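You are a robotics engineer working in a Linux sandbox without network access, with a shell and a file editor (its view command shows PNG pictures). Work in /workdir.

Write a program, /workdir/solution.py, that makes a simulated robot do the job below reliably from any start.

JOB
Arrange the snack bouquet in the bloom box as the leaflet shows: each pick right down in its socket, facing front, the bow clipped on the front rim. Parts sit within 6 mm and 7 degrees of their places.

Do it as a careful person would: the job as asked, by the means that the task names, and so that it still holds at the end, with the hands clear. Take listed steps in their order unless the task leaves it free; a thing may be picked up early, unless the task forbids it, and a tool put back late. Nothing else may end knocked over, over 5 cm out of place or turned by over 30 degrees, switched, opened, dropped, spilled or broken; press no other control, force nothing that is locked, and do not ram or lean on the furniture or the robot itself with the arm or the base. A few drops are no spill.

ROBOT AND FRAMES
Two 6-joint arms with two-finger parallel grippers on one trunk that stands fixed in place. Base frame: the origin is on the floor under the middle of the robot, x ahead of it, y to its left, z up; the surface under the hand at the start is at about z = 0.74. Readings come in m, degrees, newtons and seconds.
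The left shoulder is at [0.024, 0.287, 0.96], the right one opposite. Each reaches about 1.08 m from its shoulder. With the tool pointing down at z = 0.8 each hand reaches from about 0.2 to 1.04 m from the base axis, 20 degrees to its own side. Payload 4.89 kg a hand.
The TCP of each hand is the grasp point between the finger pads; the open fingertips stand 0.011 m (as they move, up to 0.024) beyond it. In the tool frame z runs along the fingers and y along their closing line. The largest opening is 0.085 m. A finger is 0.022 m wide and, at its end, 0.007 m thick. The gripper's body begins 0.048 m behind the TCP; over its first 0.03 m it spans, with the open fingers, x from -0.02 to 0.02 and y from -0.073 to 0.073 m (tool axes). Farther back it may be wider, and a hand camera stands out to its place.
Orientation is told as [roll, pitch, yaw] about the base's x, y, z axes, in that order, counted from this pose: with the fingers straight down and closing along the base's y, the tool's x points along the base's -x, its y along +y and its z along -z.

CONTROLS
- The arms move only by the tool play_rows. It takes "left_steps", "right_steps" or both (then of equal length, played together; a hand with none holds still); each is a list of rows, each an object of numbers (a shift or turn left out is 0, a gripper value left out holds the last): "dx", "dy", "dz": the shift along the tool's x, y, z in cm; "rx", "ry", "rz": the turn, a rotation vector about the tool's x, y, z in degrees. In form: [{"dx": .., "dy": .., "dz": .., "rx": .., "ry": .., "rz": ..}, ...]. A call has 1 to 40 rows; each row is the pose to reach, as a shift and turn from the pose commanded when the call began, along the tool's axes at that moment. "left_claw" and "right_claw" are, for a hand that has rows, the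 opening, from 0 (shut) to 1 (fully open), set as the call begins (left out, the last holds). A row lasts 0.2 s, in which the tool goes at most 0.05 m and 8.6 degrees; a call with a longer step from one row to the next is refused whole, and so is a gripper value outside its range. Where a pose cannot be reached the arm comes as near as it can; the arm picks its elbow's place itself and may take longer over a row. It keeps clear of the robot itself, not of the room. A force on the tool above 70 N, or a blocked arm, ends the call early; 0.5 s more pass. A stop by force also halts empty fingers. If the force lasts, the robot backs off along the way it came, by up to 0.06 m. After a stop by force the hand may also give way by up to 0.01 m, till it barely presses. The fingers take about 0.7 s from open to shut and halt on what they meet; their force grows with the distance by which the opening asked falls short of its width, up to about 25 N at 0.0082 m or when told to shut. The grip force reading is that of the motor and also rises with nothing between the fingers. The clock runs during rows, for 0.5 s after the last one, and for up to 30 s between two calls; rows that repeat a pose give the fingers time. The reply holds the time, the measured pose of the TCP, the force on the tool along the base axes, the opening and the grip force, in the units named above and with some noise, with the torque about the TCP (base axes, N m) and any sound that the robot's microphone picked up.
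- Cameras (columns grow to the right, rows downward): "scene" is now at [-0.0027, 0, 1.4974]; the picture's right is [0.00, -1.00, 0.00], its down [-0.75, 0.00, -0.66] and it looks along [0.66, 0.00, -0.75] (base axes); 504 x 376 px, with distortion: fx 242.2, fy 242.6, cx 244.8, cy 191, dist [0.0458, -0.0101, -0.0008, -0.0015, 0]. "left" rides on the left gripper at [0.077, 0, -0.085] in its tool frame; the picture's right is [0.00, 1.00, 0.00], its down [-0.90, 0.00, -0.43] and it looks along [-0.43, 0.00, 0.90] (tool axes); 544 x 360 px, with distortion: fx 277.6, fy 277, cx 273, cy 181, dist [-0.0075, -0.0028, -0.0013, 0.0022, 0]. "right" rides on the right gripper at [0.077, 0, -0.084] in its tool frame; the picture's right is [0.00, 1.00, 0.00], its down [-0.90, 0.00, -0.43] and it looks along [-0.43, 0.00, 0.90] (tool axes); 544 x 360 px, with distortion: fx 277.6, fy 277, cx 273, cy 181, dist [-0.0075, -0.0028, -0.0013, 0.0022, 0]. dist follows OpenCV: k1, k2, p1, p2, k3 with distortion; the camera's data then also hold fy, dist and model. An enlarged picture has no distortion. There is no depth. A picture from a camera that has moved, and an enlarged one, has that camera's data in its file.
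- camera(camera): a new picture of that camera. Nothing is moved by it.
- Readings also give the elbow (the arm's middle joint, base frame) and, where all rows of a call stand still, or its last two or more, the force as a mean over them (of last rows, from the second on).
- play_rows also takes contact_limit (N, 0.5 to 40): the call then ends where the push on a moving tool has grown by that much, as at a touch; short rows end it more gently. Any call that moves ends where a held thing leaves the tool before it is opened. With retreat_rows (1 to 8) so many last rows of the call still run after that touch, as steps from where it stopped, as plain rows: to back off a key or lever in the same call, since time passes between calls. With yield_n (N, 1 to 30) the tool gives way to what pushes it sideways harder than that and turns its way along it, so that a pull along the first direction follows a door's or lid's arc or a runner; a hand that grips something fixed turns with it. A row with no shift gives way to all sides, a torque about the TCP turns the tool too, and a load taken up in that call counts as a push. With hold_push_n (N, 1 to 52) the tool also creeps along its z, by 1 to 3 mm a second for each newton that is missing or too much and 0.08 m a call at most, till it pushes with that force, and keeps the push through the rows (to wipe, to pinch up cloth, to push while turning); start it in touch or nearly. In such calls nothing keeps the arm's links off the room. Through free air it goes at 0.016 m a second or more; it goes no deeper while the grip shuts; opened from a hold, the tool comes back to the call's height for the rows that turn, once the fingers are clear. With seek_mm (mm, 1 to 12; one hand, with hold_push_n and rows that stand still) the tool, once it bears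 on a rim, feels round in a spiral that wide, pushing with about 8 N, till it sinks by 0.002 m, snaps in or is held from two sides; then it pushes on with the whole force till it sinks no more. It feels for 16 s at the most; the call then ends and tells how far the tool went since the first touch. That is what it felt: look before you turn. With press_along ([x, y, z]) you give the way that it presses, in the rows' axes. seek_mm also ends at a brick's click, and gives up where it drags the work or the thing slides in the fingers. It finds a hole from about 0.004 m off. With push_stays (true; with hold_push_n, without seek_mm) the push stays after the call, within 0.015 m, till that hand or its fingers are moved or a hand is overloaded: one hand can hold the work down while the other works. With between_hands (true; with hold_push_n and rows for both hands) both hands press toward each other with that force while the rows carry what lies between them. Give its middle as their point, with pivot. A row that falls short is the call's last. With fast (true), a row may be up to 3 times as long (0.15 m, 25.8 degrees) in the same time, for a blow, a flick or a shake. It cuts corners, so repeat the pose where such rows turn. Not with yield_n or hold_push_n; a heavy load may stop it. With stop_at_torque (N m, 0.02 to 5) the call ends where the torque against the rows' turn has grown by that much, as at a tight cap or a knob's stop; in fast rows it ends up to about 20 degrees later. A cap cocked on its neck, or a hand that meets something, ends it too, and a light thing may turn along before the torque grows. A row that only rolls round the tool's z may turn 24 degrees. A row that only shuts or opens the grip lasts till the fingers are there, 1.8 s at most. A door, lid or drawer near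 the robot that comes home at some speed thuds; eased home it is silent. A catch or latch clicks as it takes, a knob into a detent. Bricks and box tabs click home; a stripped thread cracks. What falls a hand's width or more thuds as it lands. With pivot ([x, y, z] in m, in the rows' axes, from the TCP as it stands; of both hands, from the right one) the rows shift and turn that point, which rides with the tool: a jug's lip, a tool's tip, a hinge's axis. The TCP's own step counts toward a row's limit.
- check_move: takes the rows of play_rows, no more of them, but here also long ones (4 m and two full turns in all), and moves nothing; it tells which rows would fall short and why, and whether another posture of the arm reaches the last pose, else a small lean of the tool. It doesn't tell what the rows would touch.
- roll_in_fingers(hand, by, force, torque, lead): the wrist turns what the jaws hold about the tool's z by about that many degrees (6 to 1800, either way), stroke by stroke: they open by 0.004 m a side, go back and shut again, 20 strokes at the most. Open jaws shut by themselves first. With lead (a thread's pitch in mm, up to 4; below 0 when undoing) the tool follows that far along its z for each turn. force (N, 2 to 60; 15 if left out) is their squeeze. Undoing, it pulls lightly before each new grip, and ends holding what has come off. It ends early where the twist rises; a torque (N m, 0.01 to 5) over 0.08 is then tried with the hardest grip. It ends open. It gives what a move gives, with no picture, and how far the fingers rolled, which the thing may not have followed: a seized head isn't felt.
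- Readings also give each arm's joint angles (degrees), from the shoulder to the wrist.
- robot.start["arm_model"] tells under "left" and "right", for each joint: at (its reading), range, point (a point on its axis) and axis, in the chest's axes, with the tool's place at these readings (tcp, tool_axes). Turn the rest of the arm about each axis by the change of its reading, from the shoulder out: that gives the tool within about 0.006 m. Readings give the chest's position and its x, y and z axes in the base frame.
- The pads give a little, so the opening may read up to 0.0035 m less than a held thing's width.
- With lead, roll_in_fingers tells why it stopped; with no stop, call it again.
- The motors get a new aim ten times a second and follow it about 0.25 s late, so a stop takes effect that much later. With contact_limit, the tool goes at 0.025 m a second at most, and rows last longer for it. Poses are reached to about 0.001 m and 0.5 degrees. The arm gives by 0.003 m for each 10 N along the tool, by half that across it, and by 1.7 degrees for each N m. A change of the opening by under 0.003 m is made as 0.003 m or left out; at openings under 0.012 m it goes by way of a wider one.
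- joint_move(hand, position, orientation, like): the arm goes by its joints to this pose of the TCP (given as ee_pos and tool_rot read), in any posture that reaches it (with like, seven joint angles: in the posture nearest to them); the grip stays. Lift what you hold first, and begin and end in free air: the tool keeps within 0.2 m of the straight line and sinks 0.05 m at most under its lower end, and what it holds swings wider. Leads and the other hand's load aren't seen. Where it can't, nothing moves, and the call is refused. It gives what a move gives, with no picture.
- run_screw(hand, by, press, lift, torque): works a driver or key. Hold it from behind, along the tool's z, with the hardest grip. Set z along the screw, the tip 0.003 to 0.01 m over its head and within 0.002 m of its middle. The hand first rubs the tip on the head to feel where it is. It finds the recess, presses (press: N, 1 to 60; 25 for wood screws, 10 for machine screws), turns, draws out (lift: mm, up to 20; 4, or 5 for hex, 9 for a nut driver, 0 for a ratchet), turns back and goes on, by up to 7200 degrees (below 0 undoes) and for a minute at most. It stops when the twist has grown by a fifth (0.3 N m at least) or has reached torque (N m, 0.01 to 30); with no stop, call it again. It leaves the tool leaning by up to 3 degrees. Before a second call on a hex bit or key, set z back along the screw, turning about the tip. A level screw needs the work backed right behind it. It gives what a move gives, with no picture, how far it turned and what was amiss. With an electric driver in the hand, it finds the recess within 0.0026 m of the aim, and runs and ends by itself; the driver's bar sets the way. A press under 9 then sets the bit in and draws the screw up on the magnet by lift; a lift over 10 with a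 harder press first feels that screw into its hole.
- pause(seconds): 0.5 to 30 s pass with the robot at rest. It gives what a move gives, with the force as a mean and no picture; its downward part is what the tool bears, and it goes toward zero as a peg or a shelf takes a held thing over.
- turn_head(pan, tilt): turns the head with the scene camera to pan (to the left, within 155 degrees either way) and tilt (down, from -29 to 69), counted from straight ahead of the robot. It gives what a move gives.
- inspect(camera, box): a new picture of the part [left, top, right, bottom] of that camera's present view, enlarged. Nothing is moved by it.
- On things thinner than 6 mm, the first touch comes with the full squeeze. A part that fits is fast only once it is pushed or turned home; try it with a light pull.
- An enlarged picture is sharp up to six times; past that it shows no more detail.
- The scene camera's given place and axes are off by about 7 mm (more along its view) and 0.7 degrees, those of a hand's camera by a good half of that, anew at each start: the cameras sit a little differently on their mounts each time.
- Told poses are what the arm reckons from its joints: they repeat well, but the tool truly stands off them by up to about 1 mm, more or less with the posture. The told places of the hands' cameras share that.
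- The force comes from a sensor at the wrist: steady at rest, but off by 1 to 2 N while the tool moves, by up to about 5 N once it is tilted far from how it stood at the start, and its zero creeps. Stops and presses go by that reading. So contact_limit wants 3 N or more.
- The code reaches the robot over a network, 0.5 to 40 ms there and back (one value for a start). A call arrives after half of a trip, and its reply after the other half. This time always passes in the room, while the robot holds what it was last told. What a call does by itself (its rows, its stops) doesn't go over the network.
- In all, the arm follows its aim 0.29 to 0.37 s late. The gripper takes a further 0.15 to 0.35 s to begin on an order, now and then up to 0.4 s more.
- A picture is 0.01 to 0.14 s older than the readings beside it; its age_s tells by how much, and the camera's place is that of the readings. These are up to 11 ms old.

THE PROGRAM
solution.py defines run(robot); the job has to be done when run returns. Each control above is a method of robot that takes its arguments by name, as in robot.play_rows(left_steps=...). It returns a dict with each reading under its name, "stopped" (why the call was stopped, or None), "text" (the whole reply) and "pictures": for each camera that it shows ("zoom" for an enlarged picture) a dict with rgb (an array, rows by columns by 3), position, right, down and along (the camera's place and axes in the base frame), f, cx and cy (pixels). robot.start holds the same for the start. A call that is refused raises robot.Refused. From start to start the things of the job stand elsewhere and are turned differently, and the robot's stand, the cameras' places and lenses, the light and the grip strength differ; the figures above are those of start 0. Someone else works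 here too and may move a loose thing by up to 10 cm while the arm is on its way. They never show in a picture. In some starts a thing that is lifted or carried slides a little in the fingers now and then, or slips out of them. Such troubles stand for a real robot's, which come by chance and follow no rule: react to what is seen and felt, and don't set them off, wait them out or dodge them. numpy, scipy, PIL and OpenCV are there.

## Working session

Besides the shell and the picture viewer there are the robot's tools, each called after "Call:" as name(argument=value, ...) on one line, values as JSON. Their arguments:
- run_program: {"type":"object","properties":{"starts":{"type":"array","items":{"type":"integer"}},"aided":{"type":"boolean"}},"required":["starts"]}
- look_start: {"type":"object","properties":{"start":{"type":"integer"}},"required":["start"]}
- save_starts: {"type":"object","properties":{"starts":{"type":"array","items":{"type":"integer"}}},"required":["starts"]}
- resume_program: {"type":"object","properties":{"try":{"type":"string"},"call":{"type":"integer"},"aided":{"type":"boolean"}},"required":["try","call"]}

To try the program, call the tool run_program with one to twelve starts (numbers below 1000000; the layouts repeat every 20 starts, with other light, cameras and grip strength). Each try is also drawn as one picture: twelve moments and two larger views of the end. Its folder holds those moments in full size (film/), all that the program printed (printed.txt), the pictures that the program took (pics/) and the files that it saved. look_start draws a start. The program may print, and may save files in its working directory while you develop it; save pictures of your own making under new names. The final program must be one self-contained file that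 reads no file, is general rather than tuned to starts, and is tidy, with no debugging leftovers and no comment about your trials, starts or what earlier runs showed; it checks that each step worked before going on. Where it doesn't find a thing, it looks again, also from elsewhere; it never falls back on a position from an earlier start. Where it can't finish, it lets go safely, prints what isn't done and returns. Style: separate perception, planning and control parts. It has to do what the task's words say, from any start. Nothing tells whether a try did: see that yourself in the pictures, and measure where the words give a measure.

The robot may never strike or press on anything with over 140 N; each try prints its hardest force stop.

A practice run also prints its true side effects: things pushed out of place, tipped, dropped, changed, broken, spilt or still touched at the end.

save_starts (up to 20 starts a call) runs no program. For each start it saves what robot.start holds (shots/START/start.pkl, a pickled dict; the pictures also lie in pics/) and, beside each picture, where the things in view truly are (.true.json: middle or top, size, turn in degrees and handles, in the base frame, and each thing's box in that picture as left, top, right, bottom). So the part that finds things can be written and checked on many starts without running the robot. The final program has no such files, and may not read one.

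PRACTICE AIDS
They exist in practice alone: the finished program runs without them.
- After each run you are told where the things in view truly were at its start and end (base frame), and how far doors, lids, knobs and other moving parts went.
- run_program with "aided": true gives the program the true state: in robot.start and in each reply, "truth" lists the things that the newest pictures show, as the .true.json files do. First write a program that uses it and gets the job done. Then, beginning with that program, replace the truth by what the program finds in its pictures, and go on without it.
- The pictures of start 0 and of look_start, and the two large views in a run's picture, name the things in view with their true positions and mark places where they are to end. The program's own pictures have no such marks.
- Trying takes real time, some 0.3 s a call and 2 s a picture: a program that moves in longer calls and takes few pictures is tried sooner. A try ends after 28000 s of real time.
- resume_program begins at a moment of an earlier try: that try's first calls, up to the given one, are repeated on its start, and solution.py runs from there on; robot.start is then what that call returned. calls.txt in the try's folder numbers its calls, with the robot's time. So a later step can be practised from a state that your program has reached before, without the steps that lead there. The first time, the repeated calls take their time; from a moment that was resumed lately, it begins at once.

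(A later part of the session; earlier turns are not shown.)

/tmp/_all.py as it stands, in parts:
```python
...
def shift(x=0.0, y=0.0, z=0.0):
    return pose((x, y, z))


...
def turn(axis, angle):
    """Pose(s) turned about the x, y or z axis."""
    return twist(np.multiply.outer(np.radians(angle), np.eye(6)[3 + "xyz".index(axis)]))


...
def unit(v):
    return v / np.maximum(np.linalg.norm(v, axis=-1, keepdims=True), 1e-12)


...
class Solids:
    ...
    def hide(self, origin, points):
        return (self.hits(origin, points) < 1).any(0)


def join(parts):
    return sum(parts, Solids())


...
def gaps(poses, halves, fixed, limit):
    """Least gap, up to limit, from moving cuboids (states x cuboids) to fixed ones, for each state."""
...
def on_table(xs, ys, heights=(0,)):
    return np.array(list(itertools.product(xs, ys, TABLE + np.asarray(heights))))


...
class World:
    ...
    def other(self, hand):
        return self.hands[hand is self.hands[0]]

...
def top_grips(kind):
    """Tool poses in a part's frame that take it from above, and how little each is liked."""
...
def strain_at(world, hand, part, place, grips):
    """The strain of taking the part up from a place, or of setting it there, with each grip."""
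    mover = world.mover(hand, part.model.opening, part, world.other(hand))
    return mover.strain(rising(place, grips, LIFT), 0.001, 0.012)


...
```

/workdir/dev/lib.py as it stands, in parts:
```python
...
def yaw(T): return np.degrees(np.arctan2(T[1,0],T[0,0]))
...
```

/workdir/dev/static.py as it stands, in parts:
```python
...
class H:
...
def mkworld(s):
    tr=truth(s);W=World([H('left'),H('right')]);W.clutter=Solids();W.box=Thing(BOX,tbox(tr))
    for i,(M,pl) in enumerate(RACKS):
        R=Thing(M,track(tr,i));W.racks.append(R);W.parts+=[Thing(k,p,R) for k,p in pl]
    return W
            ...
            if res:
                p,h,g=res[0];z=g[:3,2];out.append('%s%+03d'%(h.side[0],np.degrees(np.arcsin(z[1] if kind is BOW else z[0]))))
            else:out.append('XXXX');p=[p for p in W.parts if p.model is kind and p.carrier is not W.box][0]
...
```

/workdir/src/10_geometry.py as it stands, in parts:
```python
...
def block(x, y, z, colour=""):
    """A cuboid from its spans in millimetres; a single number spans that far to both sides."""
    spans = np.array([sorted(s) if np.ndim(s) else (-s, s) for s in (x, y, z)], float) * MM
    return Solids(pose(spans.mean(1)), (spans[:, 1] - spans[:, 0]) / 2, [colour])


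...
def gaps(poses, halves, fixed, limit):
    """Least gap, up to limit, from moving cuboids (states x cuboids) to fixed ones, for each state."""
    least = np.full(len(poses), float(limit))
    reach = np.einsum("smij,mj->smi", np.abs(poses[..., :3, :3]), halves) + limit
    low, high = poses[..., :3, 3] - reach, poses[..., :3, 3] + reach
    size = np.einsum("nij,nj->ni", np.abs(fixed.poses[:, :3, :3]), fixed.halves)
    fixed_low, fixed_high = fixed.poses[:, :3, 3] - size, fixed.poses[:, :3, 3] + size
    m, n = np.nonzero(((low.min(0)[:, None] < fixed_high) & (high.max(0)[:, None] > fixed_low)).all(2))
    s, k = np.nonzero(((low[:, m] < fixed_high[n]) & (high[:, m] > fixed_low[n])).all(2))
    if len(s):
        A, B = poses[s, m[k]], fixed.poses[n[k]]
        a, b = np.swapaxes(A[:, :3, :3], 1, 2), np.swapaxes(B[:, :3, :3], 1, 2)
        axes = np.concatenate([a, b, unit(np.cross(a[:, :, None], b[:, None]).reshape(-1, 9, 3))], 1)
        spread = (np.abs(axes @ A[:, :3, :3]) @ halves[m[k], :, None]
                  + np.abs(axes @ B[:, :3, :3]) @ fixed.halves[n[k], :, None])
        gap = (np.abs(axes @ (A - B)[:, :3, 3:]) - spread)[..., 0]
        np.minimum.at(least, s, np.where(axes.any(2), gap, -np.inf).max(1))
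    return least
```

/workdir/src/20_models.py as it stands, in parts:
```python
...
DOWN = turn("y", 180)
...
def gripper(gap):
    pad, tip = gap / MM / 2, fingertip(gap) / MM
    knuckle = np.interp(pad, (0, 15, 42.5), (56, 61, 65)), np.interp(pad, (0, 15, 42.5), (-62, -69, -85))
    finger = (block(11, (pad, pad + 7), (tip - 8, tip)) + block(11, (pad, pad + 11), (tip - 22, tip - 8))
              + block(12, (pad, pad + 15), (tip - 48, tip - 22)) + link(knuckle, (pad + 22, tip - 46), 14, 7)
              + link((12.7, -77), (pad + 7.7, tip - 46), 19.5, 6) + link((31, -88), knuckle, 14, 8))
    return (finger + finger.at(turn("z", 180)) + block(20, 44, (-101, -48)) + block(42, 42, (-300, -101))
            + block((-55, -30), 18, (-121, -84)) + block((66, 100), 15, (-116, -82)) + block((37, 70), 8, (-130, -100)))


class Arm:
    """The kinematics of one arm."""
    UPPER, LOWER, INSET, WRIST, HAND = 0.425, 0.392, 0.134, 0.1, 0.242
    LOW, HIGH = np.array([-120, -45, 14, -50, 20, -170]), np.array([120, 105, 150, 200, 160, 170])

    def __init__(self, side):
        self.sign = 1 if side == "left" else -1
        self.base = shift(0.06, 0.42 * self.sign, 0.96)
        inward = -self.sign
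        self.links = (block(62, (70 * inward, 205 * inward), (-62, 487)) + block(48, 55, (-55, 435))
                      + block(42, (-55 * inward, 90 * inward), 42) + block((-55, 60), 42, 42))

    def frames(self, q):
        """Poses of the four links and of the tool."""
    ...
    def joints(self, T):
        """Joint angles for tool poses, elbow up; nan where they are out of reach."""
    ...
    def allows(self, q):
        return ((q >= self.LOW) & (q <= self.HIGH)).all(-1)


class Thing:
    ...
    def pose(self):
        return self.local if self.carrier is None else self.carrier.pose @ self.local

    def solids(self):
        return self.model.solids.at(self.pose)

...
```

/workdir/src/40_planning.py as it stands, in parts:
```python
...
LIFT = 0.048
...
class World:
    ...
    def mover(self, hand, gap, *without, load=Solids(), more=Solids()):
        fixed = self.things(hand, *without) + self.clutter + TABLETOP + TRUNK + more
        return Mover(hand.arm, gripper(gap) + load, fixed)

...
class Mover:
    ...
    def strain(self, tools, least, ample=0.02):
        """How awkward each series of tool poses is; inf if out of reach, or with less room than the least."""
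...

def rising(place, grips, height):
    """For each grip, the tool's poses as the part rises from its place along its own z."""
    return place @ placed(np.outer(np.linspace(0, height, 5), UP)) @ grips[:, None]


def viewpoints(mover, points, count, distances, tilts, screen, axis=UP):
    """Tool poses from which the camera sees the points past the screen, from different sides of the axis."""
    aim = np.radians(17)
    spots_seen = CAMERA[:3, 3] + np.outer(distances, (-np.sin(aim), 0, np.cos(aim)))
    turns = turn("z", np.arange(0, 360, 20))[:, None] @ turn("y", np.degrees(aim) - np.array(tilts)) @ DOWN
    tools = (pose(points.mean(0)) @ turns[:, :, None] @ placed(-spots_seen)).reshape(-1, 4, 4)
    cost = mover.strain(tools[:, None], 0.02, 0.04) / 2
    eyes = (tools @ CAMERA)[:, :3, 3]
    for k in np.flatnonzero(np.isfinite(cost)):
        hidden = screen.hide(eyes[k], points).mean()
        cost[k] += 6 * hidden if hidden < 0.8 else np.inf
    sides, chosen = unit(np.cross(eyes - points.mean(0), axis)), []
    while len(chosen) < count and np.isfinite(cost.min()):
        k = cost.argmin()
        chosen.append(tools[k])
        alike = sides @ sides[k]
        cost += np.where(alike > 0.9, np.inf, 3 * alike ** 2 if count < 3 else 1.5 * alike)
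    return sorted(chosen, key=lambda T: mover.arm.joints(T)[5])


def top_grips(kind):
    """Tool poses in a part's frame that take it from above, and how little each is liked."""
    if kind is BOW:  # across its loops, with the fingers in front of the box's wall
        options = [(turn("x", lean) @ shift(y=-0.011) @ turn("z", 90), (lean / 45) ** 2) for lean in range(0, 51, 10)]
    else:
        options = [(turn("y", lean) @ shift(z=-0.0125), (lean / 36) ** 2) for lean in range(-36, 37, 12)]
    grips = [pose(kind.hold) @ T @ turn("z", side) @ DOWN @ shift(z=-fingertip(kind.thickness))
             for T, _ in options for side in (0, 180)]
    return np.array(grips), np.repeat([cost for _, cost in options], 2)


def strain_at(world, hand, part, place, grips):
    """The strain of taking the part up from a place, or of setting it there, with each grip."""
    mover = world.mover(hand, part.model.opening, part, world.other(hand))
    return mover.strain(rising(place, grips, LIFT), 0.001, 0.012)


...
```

```bash
cd /workdir; cat > /tmp/t7.py <<'E'
import sys;sys.path.insert(0,'/workdir/dev')
from static import *
for s in (2,5,13):
    W=mkworld(s)
    for step in LEAFLET[:-1]:
        for kind,seat in step:
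            p=[p for p in W.parts if p.model is kind and p.carrier is not W.box][0];p.carrier,p.local=W.box,seat
    p=[p for p in W.parts if p.model is BOW][0];g,d=top_grips(BOW);seat=LEAFLET[-1][0][1]
    print(s,p.pose[:3,3],yaw(p.pose),[ (R.pose[:2,3],round(yaw(R.pose))) for R in W.racks])
    for h in W.hands:
        print(h.side,'rack',strain_at(W,h,p,p.pose,g),'\n   box',strain_at(W,h,p,W.box.pose@seat,g),h.arm.joints(W.box.pose@seat@g[2]),h.arm.joints(W.box.pose@seat@g[3]))
E
python3 /tmp/t7.py
```

```text
2 [ 0.57 -0.21  0.8 ] -104.0 [(array([ 0.65, -0.28]), -104), (array([0.53, 0.17]), -86)]
left rack [inf inf inf inf inf inf inf inf inf inf inf inf] 
   box [ inf  inf  inf  inf 1.44 1.68 1.36 1.36 1.37 1.37 1.47 1.47] [ 40.6   36.23  96.03 135.94  99.3   68.3 ] [  40.6    36.23   96.03  135.94   99.3  -111.7 ]
right rack [inf inf inf inf inf inf inf inf inf inf inf inf] 
   box [ inf  inf 1.61  inf 1.44  inf 1.36  inf  inf  inf  inf  inf] [ 23.63  23.72 121.2  154.89  89.24  -4.31] [ 23.63  23.72 121.2  154.89  89.24 175.69]
5 [ 0.53 -0.2   0.8 ] -97.0 [(array([ 0.62, -0.25]), -97), (array([0.55, 0.19]), -95)]
left rack [inf inf inf inf inf inf inf inf inf inf inf inf] 
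   box [ inf  inf 1.61  inf 1.44 1.68 1.36 1.36 1.37 1.37  inf  inf] [ 26.69  27.28 114.   149.15  83.82 -37.88] [ 26.69  27.28 114.   149.15  83.82 142.12]
right rack [0.   0.3  0.14 0.4   inf  inf  inf  inf  inf  inf  inf  inf] 
   box [ inf  inf  inf  inf  inf  inf  inf  inf 1.37 1.37  inf 1.47] [ 36.47  33.5   99.09 130.58  99.8  101.64] [ 36.47  33.5   99.09 130.58  99.8  -78.36]
13 [ 0.65 -0.31  0.8 ] -85.0 [(array([ 0.74, -0.35]), -85), (array([0.62, 0.16]), -85)]
left rack [ inf  inf  inf  inf  inf  inf 1.34 1.34 0.47 0.47 0.72 0.72] 
   box [ inf  inf 1.61  inf 1.49 1.73  inf  inf  inf  inf  inf  inf] [  25.81   58.84   49.21  100.68   83.22 -137.63] [ 25.81  58.84  49.21 100.68  83.22  42.37]
right rack [1.33  inf 0.03  inf 0.12  inf 0.27  inf  inf  inf  inf  inf] 
   box [ inf  inf  inf  inf  inf 1.68  inf 1.4   inf  inf  inf  inf] [  17.24   48.81   68.02  106.83   89.96 -179.77] [ 17.24  48.81  68.02 106.83  89.96   0.23]
```

```bash
cd /workdir; python3 - <<'E'
s=open('src/40_planning.py').read()
s=s.replace('''        options = [(turn("x", lean) @ shift(y=-0.011) @ turn("z", 90), (lean / 45) ** 2) for lean in range(0, 51, 10)]
''','''        options = [(turn("y", roll) @ turn("x", lean) @ shift(y=-0.011) @ turn("z", 90), (lean / 45) ** 2 + abs(roll) / 9)
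                   for lean in range(0, 61, 10) for roll in (0, -18, 18)]
''')
a=s.index('def rising');b=s.index('def viewpoints')
s=s[:a]+'''def backed_off(tools, up, distance):
    """Tool poses drawn back from a part: as nearly along up as the pads can slide."""
    closing = tools[..., :3, 1]
    away = tools.copy()
    away[..., :3, 3] += distance * unit(up - (closing @ up)[..., None] * closing)
    return away


'''+s[b:]
s=s.replace('''    return mover.strain(rising(place, grips, LIFT), 0.001, 0.012)''','''    tools = np.stack([backed_off(place @ grips, place[:3, 2], d) for d in np.linspace(0, LIFT, 5)], 1)
    return mover.strain(tools, 0.001, 0.012)''')
open('src/40_planning.py','w').write(s)
E
sed -i "s/out.append('%s%+03d'%(h.side\[0\],np.degrees(np.arcsin(z\[1\] if kind is BOW else z\[0\]))))/out.append('%s%+03d'%(h.side[0],np.degrees(np.arcsin(z[0])))+('\/%d'%np.degrees(np.arcsin(z[1])) if kind is BOW else ''))/" dev/static.py; python3 dev/static.py | awk '{print $1,$(NF-1)}' | tr '\n' ';'
```

```text
0 r+00/10;1 r+00/10;2 l-13/40;3 r+00/10;4 r+00/10;5 XXXX;6 r+00/10;7 r+00/10;8 r+00/20;9 r+00/20;10 r+00/10;11 r+00/10;12 r+00/20;13 r-16/20;14 r+00/10;15 r+00/20;16 r+00/10;17 r+00/10;18 r+00/10;19 l+00/10;
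```

```bash
cd /workdir; cat > /tmp/t7.py <<'E'
import sys;sys.path.insert(0,'/workdir/dev')
from static import *
def why(W,h,p,place,g):
    m=W.mover(h,p.model.opening,p,W.other(h));q=h.arm.joints(place@g)
    if not h.arm.allows(q):return 'reach'
    P=h.arm.frames(q)[m.frame]@m.body.poses;G=np.array([gaps(P[None,k:k+1],m.body.halves[k:k+1],m.fixed,.03)[0] for k in range(len(P))]);return '%d:%d'%(G.argmin(),G.min()*1000)
for s in (2,5,13):
    W=mkworld(s)
    for step in LEAFLET[:-1]:
        for kind,seat in step:
            p=[p for p in W.parts if p.model is kind and p.carrier is not W.box][0];p.carrier,p.local=W.box,seat
    p=[p for p in W.parts if p.model is BOW][0];g,d=top_grips(BOW);seat=LEAFLET[-1][0][1]
    for h in W.hands[1:]:
      for roll in range(3):
        print(s,h.side,(0,-18,18)[roll],' | '.join('%6s %6s'%(why(W,h,p,p.pose,x),why(W,h,p,W.box.pose@seat,x)) for x in g.reshape(7,3,2,4,4)[:,roll,0]))
E
python3 /tmp/t7.py
```

```text
2 right 0  6:-14   15:0 |  6:-19    3:3 |  6:-14    3:4 |   6:-9    9:4 |  reach  reach |  reach  reach |  reach  reach
2 right -18 15:-19   15:0 | 15:-19    9:3 | 15:-13    9:4 |  6:-15    3:4 |  6:-14  reach |  reach  reach |  reach  reach
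2 right 18    6:0   15:0 |    6:0    3:3 |    6:0    3:4 |  reach    9:4 |  reach  reach |  reach  reach |  reach  reach
5 right 0   6:14  0:-16 |    6:9   0:-9 |  16:-4   0:-9 |  16:-4    0:0 |  reach    3:5 |  reach  18:-4 |  reach  18:-9
5 right -18 16:-19   0:-8 | 16:-34  0:-11 | 16:-67  0:-13 | 16:-58    3:4 | 16:-35    3:5 |  reach   18:0 |  reach 18:-12
5 right 18   4:15  1:-23 |   9:13  0:-35 |   9:10  1:-24 |  reach   0:-7 |  reach    0:2 |  reach  18:-1 |  reach 18:-16
13 right 0  16:14  reach |   5:20  reach |   3:20  reach |   3:18  reach |  reach  reach |  reach  reach |  reach  reach
13 right -18 16:-32  reach |  16:-1  reach |   3:11    9:4 |    3:8    3:4 |  reach  reach |  reach  reach |  reach  reach
13 right 18   4:15  reach |   9:13  reach |   9:10    9:4 |    9:7    3:4 |  reach  reach |  reach  reach |  reach  reach
```

```bash
cd /workdir; python3 - <<'E'
s=open('src/10_geometry.py').read()
s=s.replace('''    """Least gap, up to limit, from moving cuboids (states x cuboids) to fixed ones, for each state."""
    least = np.full(len(poses), float(limit))
''','''    """Least gap, up to limit, from moving cuboids (states x cuboids) to fixed ones, for each state.

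    Thick moving cuboids are an arm's links, and count as rounded.
    """
    least = np.full(len(poses), float(limit))
    radius = np.where(halves.min(1) > 0.035, halves.min(1), 0)
''')
s=s.replace('''        spread = (np.abs(axes @ A[:, :3, :3]) @ halves[m[k], :, None]
''','''        spread = (np.abs(axes @ A[:, :3, :3]) @ (halves - radius[:, None])[m[k], :, None] + radius[m[k], None, None]
''')
open('src/10_geometry.py','w').write(s)
s=open('src/20_models.py').read()
s=s.replace('''block(48, 55, (-55, 435))
                      + block(42, (-55 * inward, 90 * inward), 42) + block((-55, 60), 42, 42))''','''block(42, (-35 * inward, 49 * inward), (-50, 434))
                      + block(42, (-56 * inward, 168 * inward), 42) + block((-52, 152), 42, 42))''')
s=s.replace("block(42, 42, (-300, -101))","block(42, 42, (-304, -76))")
open('src/20_models.py','w').write(s)
E
python3 dev/static.py | awk '{print $1,$(NF-1)}' | tr '\n' ';'; python3 /tmp/t7.py | head -6
```

```text
0 r+00/10;1 r+00/10;2 l-13/40;3 r+00/10;4 r+00/10;5 XXXX;6 r+00/10;7 r+00/10;8 r+00/10;9 r+00/10;10 r+00/10;11 r+00/10;12 r+00/10;13 r-16/20;14 r+00/10;15 r+00/10;16 r+00/10;17 r+00/10;18 r+00/10;19 l+00/10;2 right 0  6:-14   15:0 |  6:-19    3:3 |  6:-14    3:4 |   6:-9    9:4 |  reach  reach |  reach  reach |  reach  reach
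2 right -18 15:-19   15:0 | 15:-19    9:3 | 15:-13    9:4 |  6:-15    3:4 |  6:-14  reach |  reach  reach |  reach  reach
2 right 18    6:0   15:0 |    6:0    3:3 |    6:0    3:4 |  reach    9:4 |  reach  reach |  reach  reach |  reach  reach
5 right 0   6:14   0:-2 |    6:9   1:-4 |    8:0   1:-6 |  2:-12    3:4 |  reach    3:5 |  reach  18:-4 |  reach  18:-9
5 right -18  2:-16   15:0 |  2:-30    3:3 | 16:-56    3:4 | 16:-45    3:4 | 16:-28    3:5 |  reach   18:0 |  reach 18:-12
5 right 18   4:15  1:-23 |   9:13  1:-30 |   9:10  1:-17 |  reach    1:0 |  reach    3:5 |  reach  18:-1 |  reach 18:-16
```

```bash
cd /workdir; sed -i 's/for lean in range(0, 61, 10) for roll in (0, -18, 18)\]/for lean in range(0, 57, 7) for roll in range(-18, 19, 6)]/' src/40_planning.py; sed -i 's/np.array(\[120, 105, 150, 200, 160, 170\])/np.array([120, 105, 156, 215, 160, 171])/; s/np.array(\[-120, -45, 14, -50, 20, -170\])/np.array([-120, -45, 14, -50, 20, -171])/' src/20_models.py; python3 dev/static.py | awk '{print $1,$(NF-1),$NF}' | tr '\n' ';'
cat > /tmp/t8.py <<'E'
import sys;sys.path.insert(0,'/workdir/dev')
from static import *
eye=np.array([0,0,1.497]);P=on_table(np.arange(.35,1.0,.05),np.arange(-.45,.5,.05))
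for x,y,z in [(.32,.62,1.15),(.42,.36,1.2),(.3,.7,1.1),(.4,.7,1.1),(.45,.65,1.1),(.35,.65,1.05),(.2,.75,1.05),(.45,.55,1.15),(.5,.6,1.2)]:
    h=H('left');h.pose=shift(x,y,z)@DOWN;print((x,y,z),h.arm.joints(h.pose),h.solids().hide(eye,P).mean().round(2))
E
python3 /tmp/t8.py
```

```text
0 r+00/14 0.4;1 r+00/14 0.4;2 l-13/42 0.5;3 r+00/14 0.3;4 r+00/14 0.3;5 r-10/28 0.4;6 r+00/14 0.3;7 r+00/14 0.4;8 r+00/14 0.4;9 r+00/14 0.4;10 r+00/14 0.4;11 r+00/14 0.3;12 r+00/20 0.4;13 r-05/20 0.3;14 r+00/14 0.3;15 r+00/14 0.4;16 r+00/14 0.4;17 r+00/14 0.4;18 r+00/14 0.3;19 l+00/14 0.3;(0.32, 0.62, 1.15) [-61.68 -26.44 108.9   82.46  90.   -61.68] 0.02
(0.42, 0.36, 1.2) [-12.08 -19.78  97.7   77.91  90.   -12.08] 0.0
(0.3, 0.7, 1.1) [-70.71 -20.39 112.78  92.39  90.   -70.71] 0.0
(0.4, 0.7, 1.1) [-57.18  -9.57 105.    95.43  90.   -57.18] 0.0
(0.45, 0.65, 1.1) [-47.74  -7.78 103.51  95.72  90.   -47.74] 0.0
(0.35, 0.65, 1.05) [-59.64 -19.36 119.49 100.14  90.   -59.64] 0.0
(0.2, 0.75, 1.05) [-88.96 -21.28 120.68  99.4   90.   -88.96] 0.0
(0.45, 0.55, 1.15) [-37.46 -14.01 101.14  87.13  90.   -37.46] 0.0
(0.5, 0.6, 1.2) [-38.62  -4.26  85.72  81.47  90.   -38.62] 0.0
```

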